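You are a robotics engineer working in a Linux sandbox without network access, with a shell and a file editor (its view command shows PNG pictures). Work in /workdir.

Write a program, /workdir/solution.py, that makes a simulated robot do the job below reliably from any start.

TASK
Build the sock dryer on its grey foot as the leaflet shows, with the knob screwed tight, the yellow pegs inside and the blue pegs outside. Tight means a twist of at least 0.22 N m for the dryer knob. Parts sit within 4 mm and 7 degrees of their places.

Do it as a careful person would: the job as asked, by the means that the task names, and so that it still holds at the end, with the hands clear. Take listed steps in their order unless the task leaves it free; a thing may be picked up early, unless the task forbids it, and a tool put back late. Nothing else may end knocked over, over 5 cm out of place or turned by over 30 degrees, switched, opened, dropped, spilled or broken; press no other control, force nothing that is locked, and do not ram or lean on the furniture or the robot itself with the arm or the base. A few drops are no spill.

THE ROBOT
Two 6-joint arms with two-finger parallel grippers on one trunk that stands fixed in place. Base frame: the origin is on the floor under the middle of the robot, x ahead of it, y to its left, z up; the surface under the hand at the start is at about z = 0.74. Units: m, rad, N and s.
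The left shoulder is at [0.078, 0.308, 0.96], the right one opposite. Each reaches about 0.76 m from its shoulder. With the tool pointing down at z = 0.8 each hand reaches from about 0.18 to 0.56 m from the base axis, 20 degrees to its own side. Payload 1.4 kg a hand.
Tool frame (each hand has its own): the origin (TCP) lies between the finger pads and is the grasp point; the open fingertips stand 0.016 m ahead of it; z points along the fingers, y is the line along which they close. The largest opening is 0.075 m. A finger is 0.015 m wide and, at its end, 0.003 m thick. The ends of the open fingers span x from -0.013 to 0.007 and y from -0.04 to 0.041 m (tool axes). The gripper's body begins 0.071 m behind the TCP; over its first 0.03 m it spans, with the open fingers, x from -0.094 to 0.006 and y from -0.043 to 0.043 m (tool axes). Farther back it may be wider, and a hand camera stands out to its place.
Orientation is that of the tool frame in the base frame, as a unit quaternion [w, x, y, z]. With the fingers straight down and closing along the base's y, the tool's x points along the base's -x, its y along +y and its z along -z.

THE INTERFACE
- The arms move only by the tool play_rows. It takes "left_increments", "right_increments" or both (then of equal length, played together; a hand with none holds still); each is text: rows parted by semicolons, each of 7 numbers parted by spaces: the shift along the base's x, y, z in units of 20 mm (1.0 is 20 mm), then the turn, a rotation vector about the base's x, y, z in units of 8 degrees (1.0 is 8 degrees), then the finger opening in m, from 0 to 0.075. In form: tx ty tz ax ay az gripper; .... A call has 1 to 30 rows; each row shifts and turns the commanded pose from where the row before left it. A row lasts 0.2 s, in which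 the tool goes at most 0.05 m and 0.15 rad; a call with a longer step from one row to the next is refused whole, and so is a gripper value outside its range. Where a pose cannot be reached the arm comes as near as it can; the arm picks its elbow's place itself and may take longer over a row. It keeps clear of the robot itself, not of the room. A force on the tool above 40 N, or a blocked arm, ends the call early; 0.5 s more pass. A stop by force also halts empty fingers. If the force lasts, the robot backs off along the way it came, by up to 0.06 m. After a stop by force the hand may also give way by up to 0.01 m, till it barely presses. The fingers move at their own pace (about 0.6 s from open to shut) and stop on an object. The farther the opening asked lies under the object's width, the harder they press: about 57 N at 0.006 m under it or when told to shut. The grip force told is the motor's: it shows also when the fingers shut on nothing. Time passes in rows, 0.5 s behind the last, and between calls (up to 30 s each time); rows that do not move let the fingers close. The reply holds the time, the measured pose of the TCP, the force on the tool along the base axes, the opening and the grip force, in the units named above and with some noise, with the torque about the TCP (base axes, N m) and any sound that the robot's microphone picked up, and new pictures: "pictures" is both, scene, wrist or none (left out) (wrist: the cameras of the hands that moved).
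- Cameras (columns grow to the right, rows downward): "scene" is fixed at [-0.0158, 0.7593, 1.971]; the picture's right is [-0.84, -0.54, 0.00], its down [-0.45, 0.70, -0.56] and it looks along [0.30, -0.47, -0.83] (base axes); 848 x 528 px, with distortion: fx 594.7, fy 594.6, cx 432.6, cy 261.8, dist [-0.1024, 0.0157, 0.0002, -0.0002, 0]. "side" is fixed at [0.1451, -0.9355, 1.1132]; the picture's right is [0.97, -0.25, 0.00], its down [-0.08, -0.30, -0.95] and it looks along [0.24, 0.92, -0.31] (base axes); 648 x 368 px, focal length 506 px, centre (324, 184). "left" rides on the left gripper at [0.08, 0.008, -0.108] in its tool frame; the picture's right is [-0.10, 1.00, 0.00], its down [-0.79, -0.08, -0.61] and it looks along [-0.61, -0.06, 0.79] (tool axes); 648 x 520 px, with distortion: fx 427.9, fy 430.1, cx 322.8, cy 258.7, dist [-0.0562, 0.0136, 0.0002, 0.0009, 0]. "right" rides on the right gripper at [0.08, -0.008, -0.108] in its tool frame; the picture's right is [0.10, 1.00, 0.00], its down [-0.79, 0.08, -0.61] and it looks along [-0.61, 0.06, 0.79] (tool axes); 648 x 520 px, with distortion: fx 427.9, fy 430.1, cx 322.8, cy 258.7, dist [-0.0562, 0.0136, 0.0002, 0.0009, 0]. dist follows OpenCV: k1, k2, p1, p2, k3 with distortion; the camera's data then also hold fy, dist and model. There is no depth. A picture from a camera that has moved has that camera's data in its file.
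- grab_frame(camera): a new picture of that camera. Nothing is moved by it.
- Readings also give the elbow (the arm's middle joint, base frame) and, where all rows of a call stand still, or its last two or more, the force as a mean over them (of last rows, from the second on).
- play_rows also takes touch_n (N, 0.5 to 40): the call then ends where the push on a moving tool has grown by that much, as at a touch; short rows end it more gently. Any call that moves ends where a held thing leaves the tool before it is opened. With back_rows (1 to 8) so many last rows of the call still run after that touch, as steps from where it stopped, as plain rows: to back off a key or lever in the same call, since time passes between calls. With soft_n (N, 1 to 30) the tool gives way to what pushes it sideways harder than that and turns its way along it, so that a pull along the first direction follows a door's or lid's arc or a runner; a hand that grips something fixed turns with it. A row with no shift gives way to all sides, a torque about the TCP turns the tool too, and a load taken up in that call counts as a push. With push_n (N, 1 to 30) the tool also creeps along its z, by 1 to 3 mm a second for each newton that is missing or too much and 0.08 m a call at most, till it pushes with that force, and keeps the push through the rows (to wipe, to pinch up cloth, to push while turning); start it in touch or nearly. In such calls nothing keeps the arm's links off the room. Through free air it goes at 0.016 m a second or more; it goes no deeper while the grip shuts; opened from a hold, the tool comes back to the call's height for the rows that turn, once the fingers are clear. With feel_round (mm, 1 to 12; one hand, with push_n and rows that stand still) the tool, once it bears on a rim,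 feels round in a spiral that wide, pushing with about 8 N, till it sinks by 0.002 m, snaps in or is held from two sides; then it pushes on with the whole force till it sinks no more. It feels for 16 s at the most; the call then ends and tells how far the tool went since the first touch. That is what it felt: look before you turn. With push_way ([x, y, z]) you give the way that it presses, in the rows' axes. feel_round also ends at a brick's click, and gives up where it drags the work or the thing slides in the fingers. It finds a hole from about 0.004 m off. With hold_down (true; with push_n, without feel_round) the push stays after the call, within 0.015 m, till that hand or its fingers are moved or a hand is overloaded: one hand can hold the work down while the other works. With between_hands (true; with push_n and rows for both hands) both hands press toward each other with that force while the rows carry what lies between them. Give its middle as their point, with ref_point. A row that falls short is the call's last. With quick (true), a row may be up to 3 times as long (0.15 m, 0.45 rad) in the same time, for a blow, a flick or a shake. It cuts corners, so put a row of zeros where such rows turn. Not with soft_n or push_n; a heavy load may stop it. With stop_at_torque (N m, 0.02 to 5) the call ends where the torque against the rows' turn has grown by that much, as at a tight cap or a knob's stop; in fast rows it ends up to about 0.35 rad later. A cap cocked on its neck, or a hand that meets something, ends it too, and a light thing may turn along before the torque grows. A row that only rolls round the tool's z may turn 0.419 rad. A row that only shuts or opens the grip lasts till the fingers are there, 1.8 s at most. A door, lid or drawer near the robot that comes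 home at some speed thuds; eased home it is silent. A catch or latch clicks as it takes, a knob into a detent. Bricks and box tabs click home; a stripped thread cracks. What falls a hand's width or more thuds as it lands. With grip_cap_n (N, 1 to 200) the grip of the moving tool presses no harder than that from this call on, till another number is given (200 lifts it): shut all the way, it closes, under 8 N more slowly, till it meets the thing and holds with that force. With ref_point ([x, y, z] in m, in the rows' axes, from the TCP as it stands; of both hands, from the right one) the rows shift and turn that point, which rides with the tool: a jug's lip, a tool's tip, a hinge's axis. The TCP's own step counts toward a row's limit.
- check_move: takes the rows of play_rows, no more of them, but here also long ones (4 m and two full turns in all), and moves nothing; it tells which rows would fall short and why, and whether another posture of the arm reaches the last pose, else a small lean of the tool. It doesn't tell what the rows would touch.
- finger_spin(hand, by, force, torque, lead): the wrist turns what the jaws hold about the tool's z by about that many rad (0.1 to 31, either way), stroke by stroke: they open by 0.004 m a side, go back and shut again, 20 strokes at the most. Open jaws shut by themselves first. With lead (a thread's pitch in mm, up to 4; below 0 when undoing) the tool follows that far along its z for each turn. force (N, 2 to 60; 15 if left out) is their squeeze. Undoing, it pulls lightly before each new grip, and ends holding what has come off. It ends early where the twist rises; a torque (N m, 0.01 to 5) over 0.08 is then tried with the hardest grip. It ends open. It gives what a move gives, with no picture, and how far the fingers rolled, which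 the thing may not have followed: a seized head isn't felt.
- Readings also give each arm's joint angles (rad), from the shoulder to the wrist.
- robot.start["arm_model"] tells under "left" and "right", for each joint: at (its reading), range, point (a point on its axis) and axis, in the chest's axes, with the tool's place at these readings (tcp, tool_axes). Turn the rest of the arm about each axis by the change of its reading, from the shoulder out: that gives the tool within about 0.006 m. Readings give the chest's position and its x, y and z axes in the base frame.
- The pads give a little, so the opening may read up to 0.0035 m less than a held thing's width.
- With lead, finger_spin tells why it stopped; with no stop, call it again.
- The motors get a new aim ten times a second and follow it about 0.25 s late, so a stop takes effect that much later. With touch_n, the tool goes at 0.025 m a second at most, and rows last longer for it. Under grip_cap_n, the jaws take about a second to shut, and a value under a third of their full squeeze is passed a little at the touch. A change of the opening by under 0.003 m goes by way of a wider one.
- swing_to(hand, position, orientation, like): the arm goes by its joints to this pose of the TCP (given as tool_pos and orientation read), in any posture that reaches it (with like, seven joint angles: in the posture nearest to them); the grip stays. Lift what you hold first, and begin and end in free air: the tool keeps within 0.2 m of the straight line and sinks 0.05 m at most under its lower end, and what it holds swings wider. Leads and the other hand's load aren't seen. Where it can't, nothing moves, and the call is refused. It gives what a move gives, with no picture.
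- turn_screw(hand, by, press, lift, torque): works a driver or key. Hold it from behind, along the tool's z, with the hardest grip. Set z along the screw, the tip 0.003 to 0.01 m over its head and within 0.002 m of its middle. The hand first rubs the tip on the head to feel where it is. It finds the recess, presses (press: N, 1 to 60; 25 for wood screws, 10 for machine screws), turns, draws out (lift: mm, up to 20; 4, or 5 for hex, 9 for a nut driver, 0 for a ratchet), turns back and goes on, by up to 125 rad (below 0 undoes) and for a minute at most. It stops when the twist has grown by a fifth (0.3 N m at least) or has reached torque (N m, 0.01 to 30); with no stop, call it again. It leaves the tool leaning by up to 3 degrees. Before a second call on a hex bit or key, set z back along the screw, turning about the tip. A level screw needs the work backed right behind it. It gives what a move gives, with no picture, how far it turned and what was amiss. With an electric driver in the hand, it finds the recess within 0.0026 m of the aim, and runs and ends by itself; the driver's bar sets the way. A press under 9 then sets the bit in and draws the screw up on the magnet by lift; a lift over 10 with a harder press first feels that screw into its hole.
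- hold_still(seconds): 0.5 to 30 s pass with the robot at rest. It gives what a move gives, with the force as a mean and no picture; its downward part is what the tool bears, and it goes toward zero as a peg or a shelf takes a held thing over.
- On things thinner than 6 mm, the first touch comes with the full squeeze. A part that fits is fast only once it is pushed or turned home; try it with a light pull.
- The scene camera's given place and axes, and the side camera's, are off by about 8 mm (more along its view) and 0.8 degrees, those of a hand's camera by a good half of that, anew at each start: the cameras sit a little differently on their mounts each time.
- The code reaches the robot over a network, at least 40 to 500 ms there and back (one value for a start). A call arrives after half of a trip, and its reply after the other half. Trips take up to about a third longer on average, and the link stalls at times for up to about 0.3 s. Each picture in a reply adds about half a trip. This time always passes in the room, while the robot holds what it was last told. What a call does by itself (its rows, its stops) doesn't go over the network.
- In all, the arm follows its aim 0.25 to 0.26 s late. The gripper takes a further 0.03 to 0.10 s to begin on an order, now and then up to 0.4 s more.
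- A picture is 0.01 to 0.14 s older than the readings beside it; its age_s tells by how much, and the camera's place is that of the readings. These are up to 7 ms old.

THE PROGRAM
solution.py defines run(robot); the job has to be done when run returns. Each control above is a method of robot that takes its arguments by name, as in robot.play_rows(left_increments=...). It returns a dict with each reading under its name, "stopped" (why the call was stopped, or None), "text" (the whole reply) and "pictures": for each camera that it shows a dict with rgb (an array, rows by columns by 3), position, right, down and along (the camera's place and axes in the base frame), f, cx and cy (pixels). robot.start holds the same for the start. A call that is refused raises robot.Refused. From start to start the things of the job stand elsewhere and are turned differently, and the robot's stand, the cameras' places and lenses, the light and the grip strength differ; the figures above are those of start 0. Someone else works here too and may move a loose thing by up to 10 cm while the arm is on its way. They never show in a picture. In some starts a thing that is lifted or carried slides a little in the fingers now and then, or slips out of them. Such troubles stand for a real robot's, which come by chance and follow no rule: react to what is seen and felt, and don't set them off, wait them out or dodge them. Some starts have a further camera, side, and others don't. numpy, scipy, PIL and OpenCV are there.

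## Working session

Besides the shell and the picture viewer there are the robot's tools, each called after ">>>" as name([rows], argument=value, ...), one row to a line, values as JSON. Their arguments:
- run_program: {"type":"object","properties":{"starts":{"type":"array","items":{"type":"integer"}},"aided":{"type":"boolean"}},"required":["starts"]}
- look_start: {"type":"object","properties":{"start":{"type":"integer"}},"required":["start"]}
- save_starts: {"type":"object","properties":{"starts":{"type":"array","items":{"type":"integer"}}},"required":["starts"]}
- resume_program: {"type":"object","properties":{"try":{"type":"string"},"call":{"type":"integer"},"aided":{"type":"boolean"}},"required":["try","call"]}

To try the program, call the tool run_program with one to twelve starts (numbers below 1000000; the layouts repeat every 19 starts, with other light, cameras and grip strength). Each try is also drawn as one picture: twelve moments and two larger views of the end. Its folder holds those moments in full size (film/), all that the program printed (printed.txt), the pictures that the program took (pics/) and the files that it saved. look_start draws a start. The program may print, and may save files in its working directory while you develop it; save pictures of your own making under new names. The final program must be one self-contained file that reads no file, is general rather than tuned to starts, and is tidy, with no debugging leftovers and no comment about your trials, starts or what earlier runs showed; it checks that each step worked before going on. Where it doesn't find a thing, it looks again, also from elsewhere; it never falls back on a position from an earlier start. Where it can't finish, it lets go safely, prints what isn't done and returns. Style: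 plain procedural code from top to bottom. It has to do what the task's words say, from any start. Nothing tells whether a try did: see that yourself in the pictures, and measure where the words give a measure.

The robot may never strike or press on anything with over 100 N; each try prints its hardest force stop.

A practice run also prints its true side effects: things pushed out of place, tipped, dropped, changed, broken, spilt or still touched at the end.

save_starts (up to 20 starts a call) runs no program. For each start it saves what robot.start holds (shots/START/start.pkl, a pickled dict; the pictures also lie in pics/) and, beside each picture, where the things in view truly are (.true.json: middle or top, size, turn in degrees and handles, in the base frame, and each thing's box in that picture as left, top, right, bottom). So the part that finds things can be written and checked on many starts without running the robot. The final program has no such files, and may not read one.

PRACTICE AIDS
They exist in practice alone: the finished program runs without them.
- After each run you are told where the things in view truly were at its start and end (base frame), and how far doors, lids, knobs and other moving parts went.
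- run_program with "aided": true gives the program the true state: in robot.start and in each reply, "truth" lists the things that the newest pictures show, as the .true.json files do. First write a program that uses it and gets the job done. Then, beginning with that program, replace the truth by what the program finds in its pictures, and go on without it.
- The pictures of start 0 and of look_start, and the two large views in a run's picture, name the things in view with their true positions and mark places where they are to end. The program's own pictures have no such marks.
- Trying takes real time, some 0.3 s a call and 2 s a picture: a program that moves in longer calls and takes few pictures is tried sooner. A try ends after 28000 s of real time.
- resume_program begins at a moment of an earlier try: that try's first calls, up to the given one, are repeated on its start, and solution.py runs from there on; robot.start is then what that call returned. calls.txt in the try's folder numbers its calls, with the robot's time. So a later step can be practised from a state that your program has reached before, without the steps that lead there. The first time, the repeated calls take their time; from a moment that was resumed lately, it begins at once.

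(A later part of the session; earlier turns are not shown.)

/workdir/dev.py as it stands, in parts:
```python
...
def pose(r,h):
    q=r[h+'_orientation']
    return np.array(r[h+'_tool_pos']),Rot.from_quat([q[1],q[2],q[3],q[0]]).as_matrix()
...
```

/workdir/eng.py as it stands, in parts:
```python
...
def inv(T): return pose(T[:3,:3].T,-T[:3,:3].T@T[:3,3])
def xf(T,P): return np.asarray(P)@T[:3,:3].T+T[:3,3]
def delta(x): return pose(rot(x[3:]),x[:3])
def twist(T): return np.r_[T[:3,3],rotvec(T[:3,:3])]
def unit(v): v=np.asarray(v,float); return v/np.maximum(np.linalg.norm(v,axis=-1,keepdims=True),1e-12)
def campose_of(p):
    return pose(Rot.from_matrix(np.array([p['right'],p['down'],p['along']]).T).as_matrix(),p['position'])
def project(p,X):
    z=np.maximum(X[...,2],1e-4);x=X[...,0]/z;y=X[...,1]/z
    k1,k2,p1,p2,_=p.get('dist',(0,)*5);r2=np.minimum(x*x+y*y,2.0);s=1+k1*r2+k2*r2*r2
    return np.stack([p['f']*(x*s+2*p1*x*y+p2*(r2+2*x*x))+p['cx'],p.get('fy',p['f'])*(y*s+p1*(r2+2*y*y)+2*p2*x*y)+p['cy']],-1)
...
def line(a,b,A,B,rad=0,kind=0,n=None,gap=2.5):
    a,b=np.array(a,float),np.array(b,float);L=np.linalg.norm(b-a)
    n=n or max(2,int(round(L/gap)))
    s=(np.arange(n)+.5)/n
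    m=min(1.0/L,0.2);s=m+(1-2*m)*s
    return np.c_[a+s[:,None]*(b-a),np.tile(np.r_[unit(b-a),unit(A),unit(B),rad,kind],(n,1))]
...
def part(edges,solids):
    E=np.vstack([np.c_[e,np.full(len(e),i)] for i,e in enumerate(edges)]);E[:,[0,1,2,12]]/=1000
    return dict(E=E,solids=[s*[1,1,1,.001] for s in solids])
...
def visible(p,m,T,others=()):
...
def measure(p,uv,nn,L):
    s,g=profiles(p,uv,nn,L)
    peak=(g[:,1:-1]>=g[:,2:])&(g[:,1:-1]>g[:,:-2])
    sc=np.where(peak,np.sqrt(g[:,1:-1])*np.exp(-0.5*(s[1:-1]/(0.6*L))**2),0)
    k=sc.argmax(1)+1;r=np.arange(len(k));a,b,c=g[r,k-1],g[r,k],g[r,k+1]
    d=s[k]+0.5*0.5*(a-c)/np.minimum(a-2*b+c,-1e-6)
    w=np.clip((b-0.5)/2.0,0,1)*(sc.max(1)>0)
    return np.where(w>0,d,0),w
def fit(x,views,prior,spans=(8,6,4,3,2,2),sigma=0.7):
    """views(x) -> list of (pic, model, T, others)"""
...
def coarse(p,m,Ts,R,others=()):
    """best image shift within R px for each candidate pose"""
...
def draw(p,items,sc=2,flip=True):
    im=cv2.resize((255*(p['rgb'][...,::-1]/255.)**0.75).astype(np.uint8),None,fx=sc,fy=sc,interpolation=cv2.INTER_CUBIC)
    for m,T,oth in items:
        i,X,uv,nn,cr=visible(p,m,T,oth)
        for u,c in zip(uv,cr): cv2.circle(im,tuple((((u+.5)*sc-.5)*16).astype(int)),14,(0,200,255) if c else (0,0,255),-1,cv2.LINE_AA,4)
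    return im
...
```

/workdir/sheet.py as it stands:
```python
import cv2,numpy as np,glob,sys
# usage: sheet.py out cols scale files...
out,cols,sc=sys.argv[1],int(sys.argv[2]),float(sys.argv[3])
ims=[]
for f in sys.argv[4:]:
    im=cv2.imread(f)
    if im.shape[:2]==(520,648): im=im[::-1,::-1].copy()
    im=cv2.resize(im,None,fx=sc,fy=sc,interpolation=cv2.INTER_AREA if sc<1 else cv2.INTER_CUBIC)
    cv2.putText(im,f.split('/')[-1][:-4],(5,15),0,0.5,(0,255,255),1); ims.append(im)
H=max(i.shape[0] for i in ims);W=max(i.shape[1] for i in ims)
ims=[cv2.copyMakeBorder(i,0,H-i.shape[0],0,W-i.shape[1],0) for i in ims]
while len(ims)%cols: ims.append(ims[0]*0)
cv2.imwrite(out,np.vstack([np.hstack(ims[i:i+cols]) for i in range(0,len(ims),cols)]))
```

```bash
cd /workdir/runs/007_start2; python3 ../../sheet.py ../../v/a.png 3 1 my_p1_* my_p3_* my_g2* my_pb1* my_pb2* my_g3*; python3 -c "
import cv2,numpy as np
i=cv2.imread('/workdir/v/a.png');cv2.imwrite('/workdir/v/a.png',(255*(i/255.)**0.75).astype(np.uint8))"
```

```text
(no output)
```

View /workdir/v/a.png

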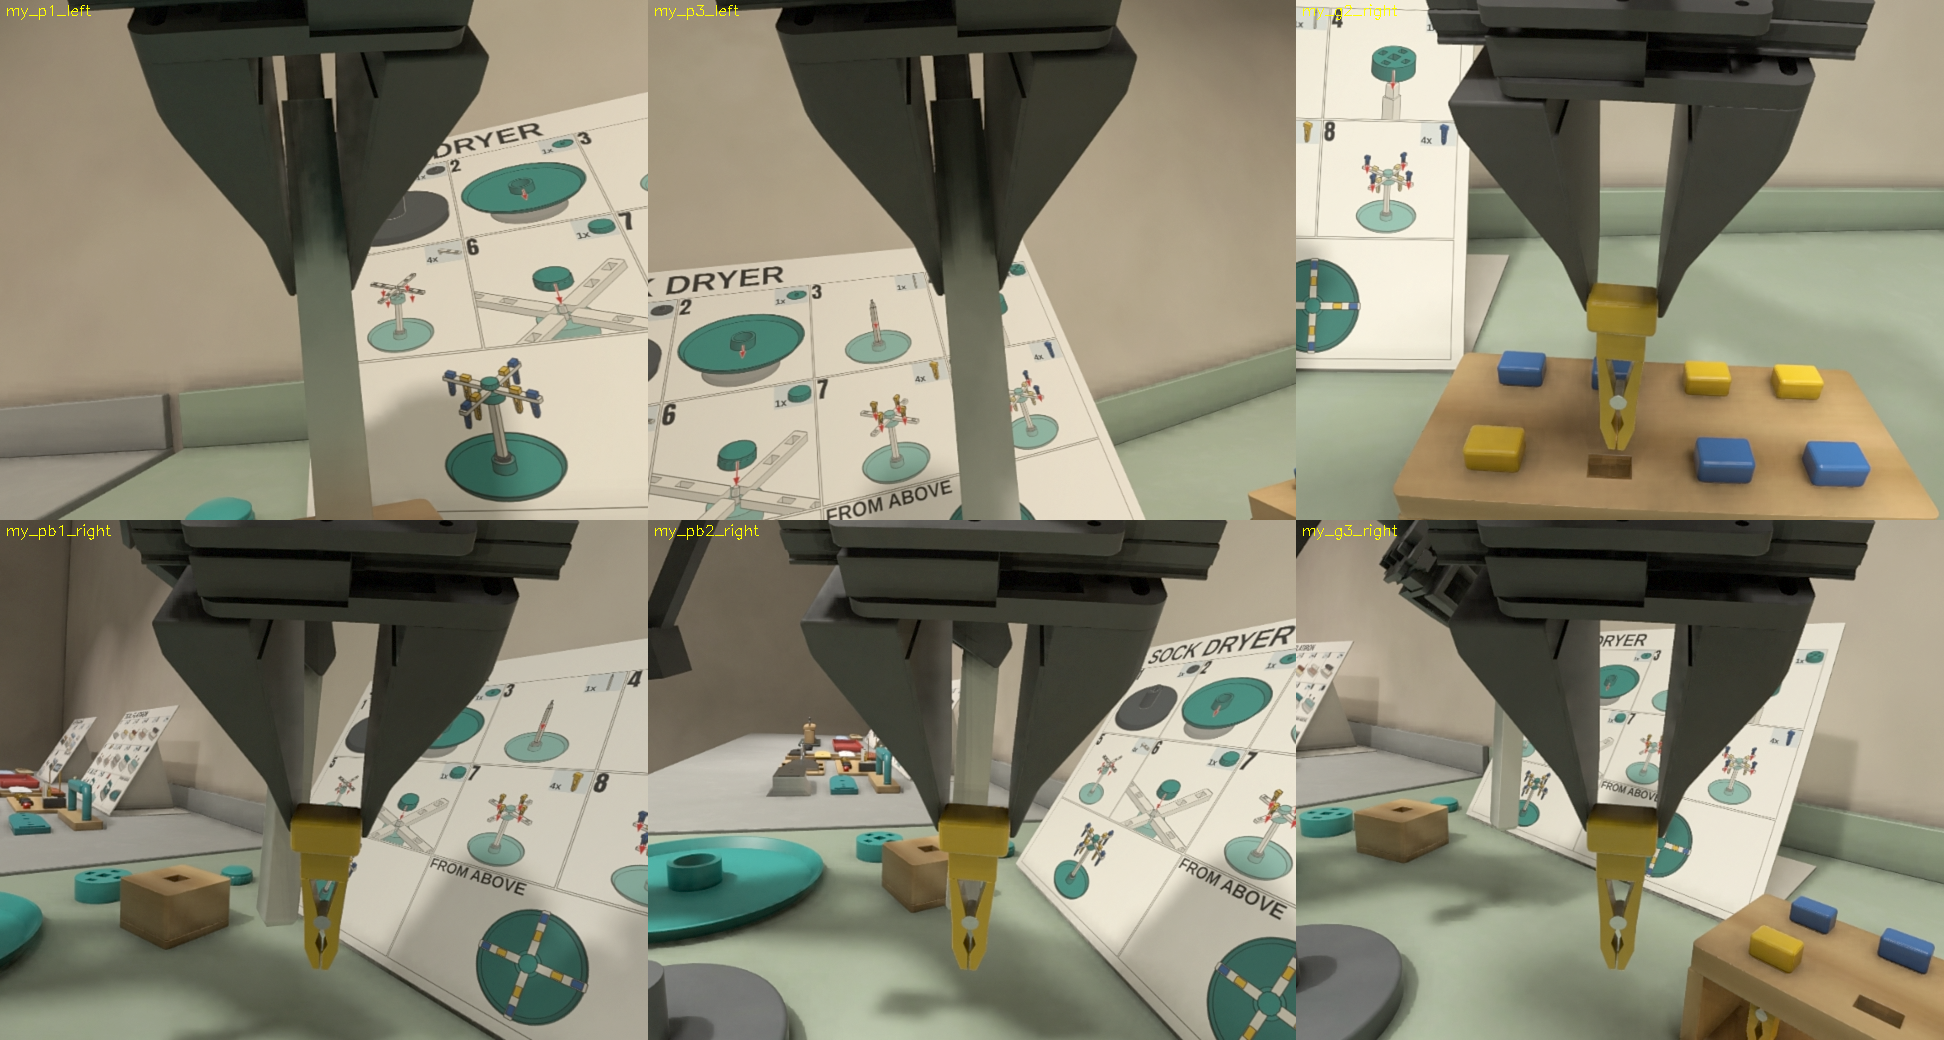

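```bash
cd /workdir/runs/007_start2; python3 -c "
import cv2,numpy as np
def c(f,x,y,w,h):
    im=cv2.imread(f)[::-1,::-1][y:y+h,x:x+w]
    im=(255*(im/255.)**0.8).astype(np.uint8)
    return cv2.resize(im,(400,600),interpolation=cv2.INTER_CUBIC)
a=[c('my_pb1_right.png',245,325,66,99),c('my_g3_right.png',190,265,40,60),c('my_g3_right.png',265,278,120,180),c('my_g2_right.png',265,278,140,210)]
cv2.imwrite('/workdir/v/a.png',np.hstack(a))"; cd ../006_start2;  python3 -c "
import cv2,numpy as np
a=[]
for f in ['my_open55_left.png','my_open55_right.png']:
    im=cv2.imread(f)[::-1,::-1][0:340]
    im=cv2.resize((255*np.clip(im/140.,0,1)**0.8).astype(np.uint8),None,fx=1.5,fy=1.5,interpolation=cv2.INTER_CUBIC);a.append(im)
cv2.imwrite('/workdir/v/b.png',np.hstack(a))"
```

```text
(no output)
```

View /workdir/v/a.png

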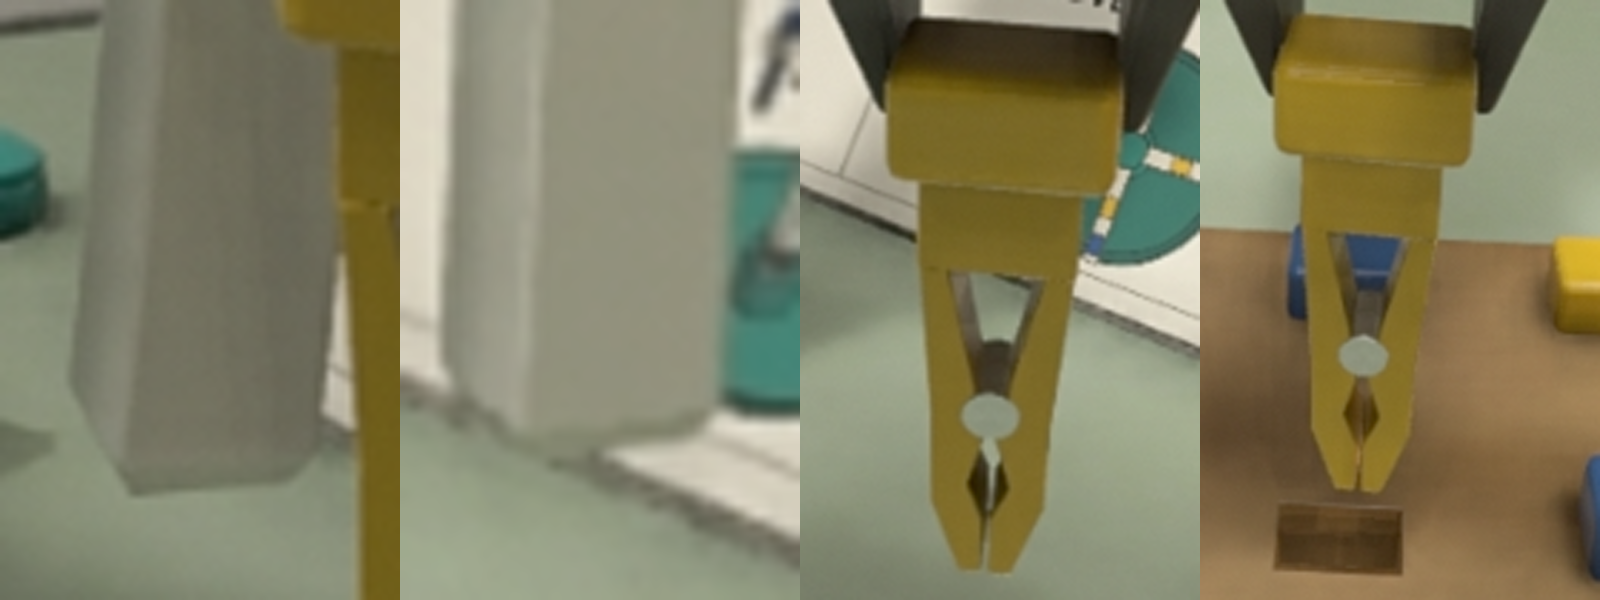

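View /workdir/v/b.png

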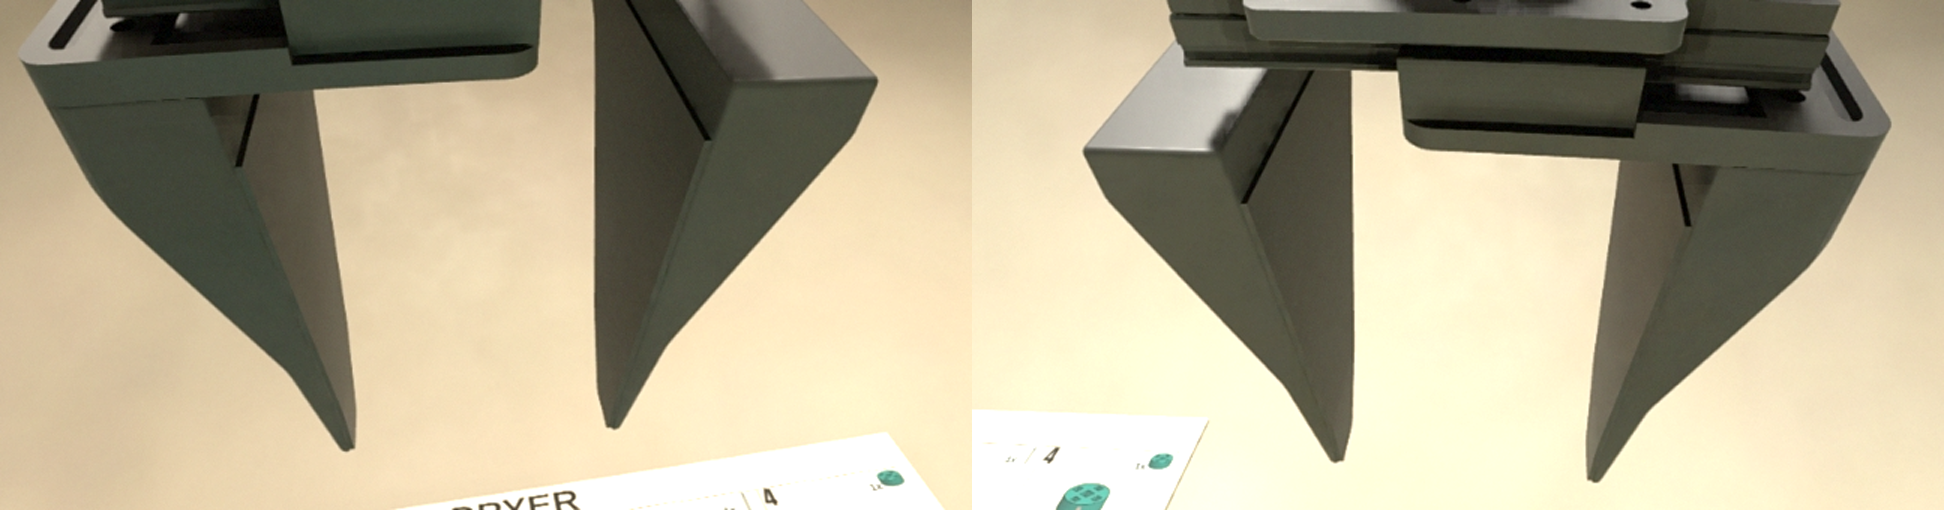

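```bash
cd /workdir; cat > cal3.py <<'E'
from models import *
import pickle
from scipy.optimize import least_squares
np.set_printoptions(precision=2,suppress=True,linewidth=200)
log=pickle.load(open('runs/006_start2/log.pkl','rb'))
def mount(h):
    s=SIDE[h];al=unit([-0.61,-0.06*s,0.79]);return al
def tool(r,h):
    q=r[h+'_orientation'];return pose(Rot.from_quat([q[1],q[2],q[3],q[0]]).as_matrix(),r[h+'_tool_pos'])
starts=[pickle.load(open(f'shots/{k}/start.pkl','rb')) for k in range(19)]
M={}
for h in SIDE:
    a=np.array([twist(inv(tool(s,h))@campose_of(s['pictures'][h])) for s in starts]);M[h]=delta(a.mean(0))
    print(h,a.mean(0)*1000,a.std(0)*1000,[ (s['pictures'][h]['f'],s['pictures'][h]['cx'],s['pictures'][h]['rgb'].shape[:2]) for s in starts[:4]])
pics={(r['tag'],r['h']):(r['pictures'][r['h']],r[r['h']+'_gripper_width']) for r in log if r['tag'].startswith('open')}
p,w=pics['open55','left']
un=lambda u:np.array([647-((u[0]+.5)/1.5-.5),519-((u[1]+.5)/1.5-.5)])
V={}
for n,a,b in[('tipo',(617,428),(344,450)),('knee',(668,343),(290,372)),('sh',(853,135),(92,185)),('top',(877,80),(50,105)),('topi',(735,82),(204,98)),('pad',(709,141),(238,167)),('b0',(598,392),(355,410)),('b1',(595,300),(347,320)),('b2',(595,70),(313,92))]:
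    f=lambda v:np.r_[project(p,xf(inv(M['left']),[v[0],-w/2-v[1],v[2]]))-un(a),project(p,xf(inv(M['left']),[v[0],w/2+v[1],v[2]]))-un(b)]
    r=least_squares(f,[0,0,0.],x_scale=1e-3);V[n]=r.x*1000;print(n,V[n],r.fun)
def finger(w,s,d):
    ed=[]
    for k in(1,-1):
        P=lambda x,t,z:[x,k*s*(w/2+t),z]
        o=[P(d['x0'],d['t0'],d['z0']),P(d['x1'],d['t1'],d['z1']),P(d['x2'],d['t2'],d['z2']),P(d['x3'],d['t3'],d['z3'])]
        N=[1,0,0];O=[0,k*s,0]
        ed+=[line(o[0],o[1],N,N,n=14),line(o[1],o[2],N,N,n=20)]
        if k==-1: ed+=[line(o[2],o[3],N,N,n=6),line(o[3],P(d['x3'],d['t3']-12,d['z3']),N,N,n=6)]
        ed.append(line(P(d['x0'],d['t0']-3,d['z0']),P(d['x0'],d['t0']+1,d['z0']),N,N,n=3))
        b=[P(d['xb0'],0,d['zb0']),P(d['xb1'],0,d['zb1']),P(d['xb2'],0,d['zb2']),P(d['xb3'],0,d['zb3'])]
        ed+=[line(b[i],b[i+1],N,N,n=n) for i,n in enumerate((4,10,12))]
    return part(ed,[])
if __name__=='__main__':
    d={}
    for i,n in enumerate(('tipo','knee','sh','top')): d['x%d'%i],d['t%d'%i],d['z%d'%i]=V[n]
    d['xb0'],d['zb0']=V['tipo'][0]-1,V['tipo'][2]
    for i,n in enumerate(('b0','b1','b2')): d['xb%d'%(i+1)],_,d['zb%d'%(i+1)]=V[n]
    groups=[[h,[(pics[k][0],pics[k][1]) for k in pics if k[1]==h and pics[k][1]>.01]] for h in SIDE]+[[h,[(s['pictures'][h],s[h+'_gripper_width'])]] for s in starts for h in SIDE]
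    for g in groups:
        h=g[0];p,w=g[1][0];m=finger(w*1000,SIDE[h],d);T=inv(M[h])
        sc,T=coarse(p,m,[pose(p=[0,0,z])@T for z in np.arange(-.012,.0121,.001)],40)
        T0=inv(M[h])
        x,info=fit(twist(inv(T0)@T),lambda x:[(p,finger(w*1000,SIDE[h],d),T0@delta(x),()) for p,w in g[1][:1]],lambda x:twist(T0@delta(x)@M[h])/[.004,.004,.005,.006,.006,.006])
        g.append(twist(T0@delta(x)@M[h]))
    keys=list(d);n=len(keys);d0=dict(d)
    for L in(5,4,3,3,2,2,2,2):
        N=n+6*len(groups);H=np.zeros((N,N));gr=np.zeros(N);rs=[]
        for gi,(h,ps,x) in enumerate(groups):
            T=delta(x)@inv(M[h])
            for p,w in ps:
                m=finger(w*1000,SIDE[h],d);i,X,uv,nn,cr=visible(p,m,T);dd,ww=measure(p,uv,nn,L);ww=ww/(1+(dd/(.3*L))**2)**2
                J=np.zeros((len(i),N));f=lambda X,T:((project(p,xf(T,X))-uv)*nn).sum(1)
                for k,key in enumerate(keys): J[:,k]=f(finger(w*1000,SIDE[h],{**d,key:d[key]+1e-3})['E'][i,:3],T)/1e-3
                for k in range(6): J[:,n+6*gi+k]=f(X,delta(x+np.eye(6)[k]*1e-6)@inv(M[h]))/1e-6
                H+=J.T@(J*ww[:,None]);gr+=J.T@(ww*dd);rs.append(dd)
        pr=np.r_[[4.]*n,np.tile([.003,.003,.004,.005,.005,.005],len(groups))]**-2.
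        dx=np.linalg.solve(H+np.diag(pr),gr-pr*np.r_[[d[k]-d0[k] for k in keys],np.ravel([g[2] for g in groups])])
        for k,v in zip(keys,dx): d[k]+=v
        for gi,g in enumerate(groups): g[2]=g[2]+dx[n+6*gi:n+6*gi+6]
    print({k:round(float(v),2) for k,v in d.items()});print('good',np.array([(np.abs(r)<.7).mean() for r in rs]))
    X=np.array([g[2] for g in groups])*1000;print(X[:6],X.mean(0),X.std(0))
    pickle.dump((d,groups[0][2],groups[1][2],M),open('cal3.pkl','wb'))
    ims=[draw(g[1][k][0],[(finger(g[1][k][1]*1000,SIDE[g[0]],d),delta(g[2])@inv(M[g[0]]),())],1)[::-1,::-1][:360] for g,k in((groups[0],1),(groups[1],3),(groups[9],0))]
    cv2.imwrite('v/a.png',np.hstack(ims))
E
python3 cal3.py
```

```text
left [  79.74    7.82 -106.96 -496.62 -547.1  1600.83] [0.39 0.4  0.14 1.09 1.41 0.92] [(427.9, 322.8, (520, 648)), (427.9, 322.8, (520, 648)), (427.9, 322.8, (520, 648)), (427.9, 322.8, (520, 648))]
right [  79.93   -7.64 -107.73 -533.76 -483.46 1415.25] [0.72 0.91 0.2  1.12 1.12 1.03] [(427.9, 322.8, (520, 648)), (427.9, 322.8, (520, 648)), (427.9, 322.8, (520, 648)), (427.9, 322.8, (520, 648))]
tipo [-12.49   8.3   33.11] [ 0.01  0.1  -0.01 -0.09]
knee [-10.08  13.46  -2.21] [-0.02 -0.34  0.03  0.33]
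sh [ -0.4   26.88 -56.49] [-0.1  -2.91  0.2   2.69]
top [ -9.88  32.94 -61.77] [ 0.11  5.14 -0.35 -4.73]
topi [-16.84  13.91 -58.04] [ 0.09  3.24 -0.2  -3.07]
pad [-13.56  11.02 -48.86] [-0.01 -0.15  0.01  0.15]
b0 [-25.51   5.95  33.92] [ 0.03  0.33 -0.02 -0.32]
b1 [-38.95   4.96  12.36] [-0.06 -0.92  0.06  0.9 ]
b2 [-82.03   8.73 -27.07] [-0.11 -2.81  0.16  2.74]
{'x0': -0.54, 't0': 5.18, 'z0': 24.36, 'x1': 0.79, 't1': 9.55, 'z1': -5.82, 'x2': 4.35, 't2': 26.82, 'z2': -56.65, 'x3': -2.36, 't3': 31.63, 'z3': -61.86, 'xb0': -13.47, 'zb0': 32.85, 'xb1': -21.66, 'zb1': 31.85, 'xb2': -35.88, 'zb2': 10.13, 'xb3': -79.84, 'zb3': -29.51}
good [0.81 0.74 0.78 0.88 0.95 0.54 0.64 0.77 0.87 0.86 0.88 0.75 0.7  0.89 0.75 0.8  0.88 0.94 0.82 0.7  0.86 0.92 0.84 0.93 0.83 0.64 0.81 0.77 0.96 0.66 0.9  0.74 0.88 0.8  0.89 0.93 0.7  0.73 0.83
 0.86 0.92 0.87 0.87 0.84 0.88 0.82]
[[ 1.87  3.4   0.26  1.85 -0.4   2.73]
 [ 0.62 -0.72 -1.81  7.19 -7.11 -2.62]
 [ 0.85 -0.57  2.5  -4.92 -1.62 -2.91]
 [ 0.58  1.32 -2.61  2.37  3.48  2.86]
 [-4.7  -0.13  0.88  3.52 -1.98  1.5 ]
 [ 3.36 -1.12 -3.81 -5.7   1.64 -0.49]] [-0.51 -0.25 -0.98  0.03 -0.81 -0.45] [2.71 2.68 5.08 3.42 2.61 2.3 ]
```

View /workdir/v/a.png

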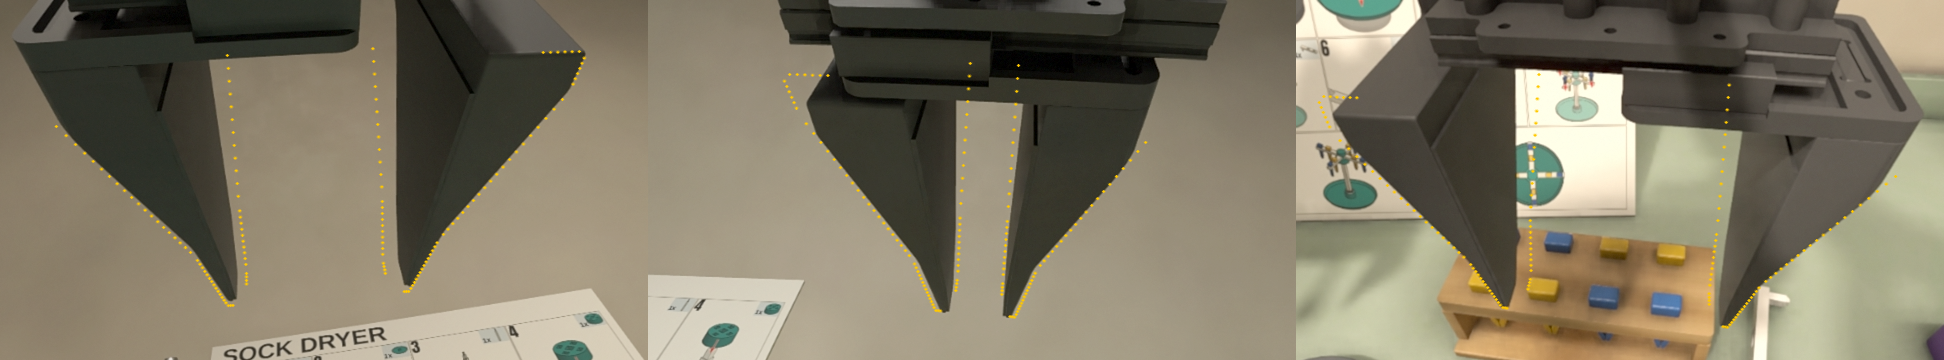

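```bash
cd /workdir; ls; cat kin.py
```

```text
__pycache__
cal1.pkl
cal1.py
cal1.txt
cal2.py
cal3.pkl
cal3.py
dev.py
eng.py
geo.py
kin.py
models.py
pics
runs
sheet.py
shots
solution.py
start0
tools_list.py
v
import numpy as np
from scipy.spatial.transform import Rotation as Rot
DOWN=np.array([[-1,0,0],[0,1,0],[0,0,-1.]])
def rot(v): return Rot.from_rotvec(v).as_matrix()
def rotvec(R): return Rot.from_matrix(R).as_rotvec()
def rz(a): return rot([0,0,a])
def ry(a): return rot([0,a,0])
def rx(a): return rot([a,0,0])
SIDE={'left':1,'right':-1}
LO=np.array([-2.583,-1.536,0.035,-1.536,0.035,-2.059]); HI=np.array([3.019,2.059,3.054,1.536,3.107,2.059])
def fk_poe(model,q7):
    R=np.eye(3);t=np.zeros(3)
    for a,p,ax,q in zip(model['at'],model['point'],model['axis'],q7):
        ax=np.array(ax);p=np.array(p)
        if not ax.any(): continue
        Ri=rot(ax/np.linalg.norm(ax)*(q-a))
        t=t+R@(p-Ri@p);R=R@Ri
    return R@np.array(model['tcp'])+t+[0,0,.96], R@np.array(model['tool_axes']).T
def fk(h,q,full=False):
    s=SIDE[h]
    R=rz(-s*q[0]); p=np.array([0.06,0.3*s,0.96])+R@[0.02,0,0]; P=[p]
    R=R@ry(q[1]); p=p+R@[0,0,0.264]; P.append(p)
    R=R@ry(q[2]); p=p+R@[-0.06,0,0.245]; P.append(p)
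    R=R@ry(q[3]); p=p+R@[0,0,0.0741]; P.append(p)
    R=R@rx(-s*(q[4]-np.pi/2))@rz(-s*q[5])
    p=p+R@[0.0444,0,0.1661]
    return (p,R,P) if full else (p,R)
def ik(h,p,R):
    s=SIDE[h]
    w=np.array(p)-R@[0.0444,0,0.1661]-[0.06,0.3*s,0.96]
    a=np.arctan2(w[1],w[0]); L=rz(-a)@R
    t=np.arctan2(L[0,2],L[2,2])%(2*np.pi); b=-np.arcsin(np.clip(L[1,2],-1,1))
    M=(ry(t)@rx(b)).T@L; c=np.arctan2(M[1,0],M[0,0])
    u=np.hypot(w[0],w[1])-0.02-0.0741*np.sin(t); v=w[2]-0.0741*np.cos(t)
    l1,l2=0.264,np.hypot(0.245,0.06)
    ce=(u*u+v*v-l1*l1-l2*l2)/(2*l1*l2)
    if abs(ce)>1: return None
    e=np.arccos(ce)
    q2=np.arctan2(u,v)-np.arctan2(l2*np.sin(e),l1+l2*ce); q3=e+np.arctan2(0.06,0.245)
    return np.array([-s*a,q2,q3,t-q2-q3,np.pi/2-s*b,-s*c])
def margin(h,p,R):
    q=ik(h,p,R)
    return -9 if q is None else min((q-LO).min(),(HI-q).min())
def ori(yaw,pitch,roll=0):
    return rz(np.radians(yaw))@ry(-np.radians(pitch))@rx(np.radians(roll))@DOWN
```

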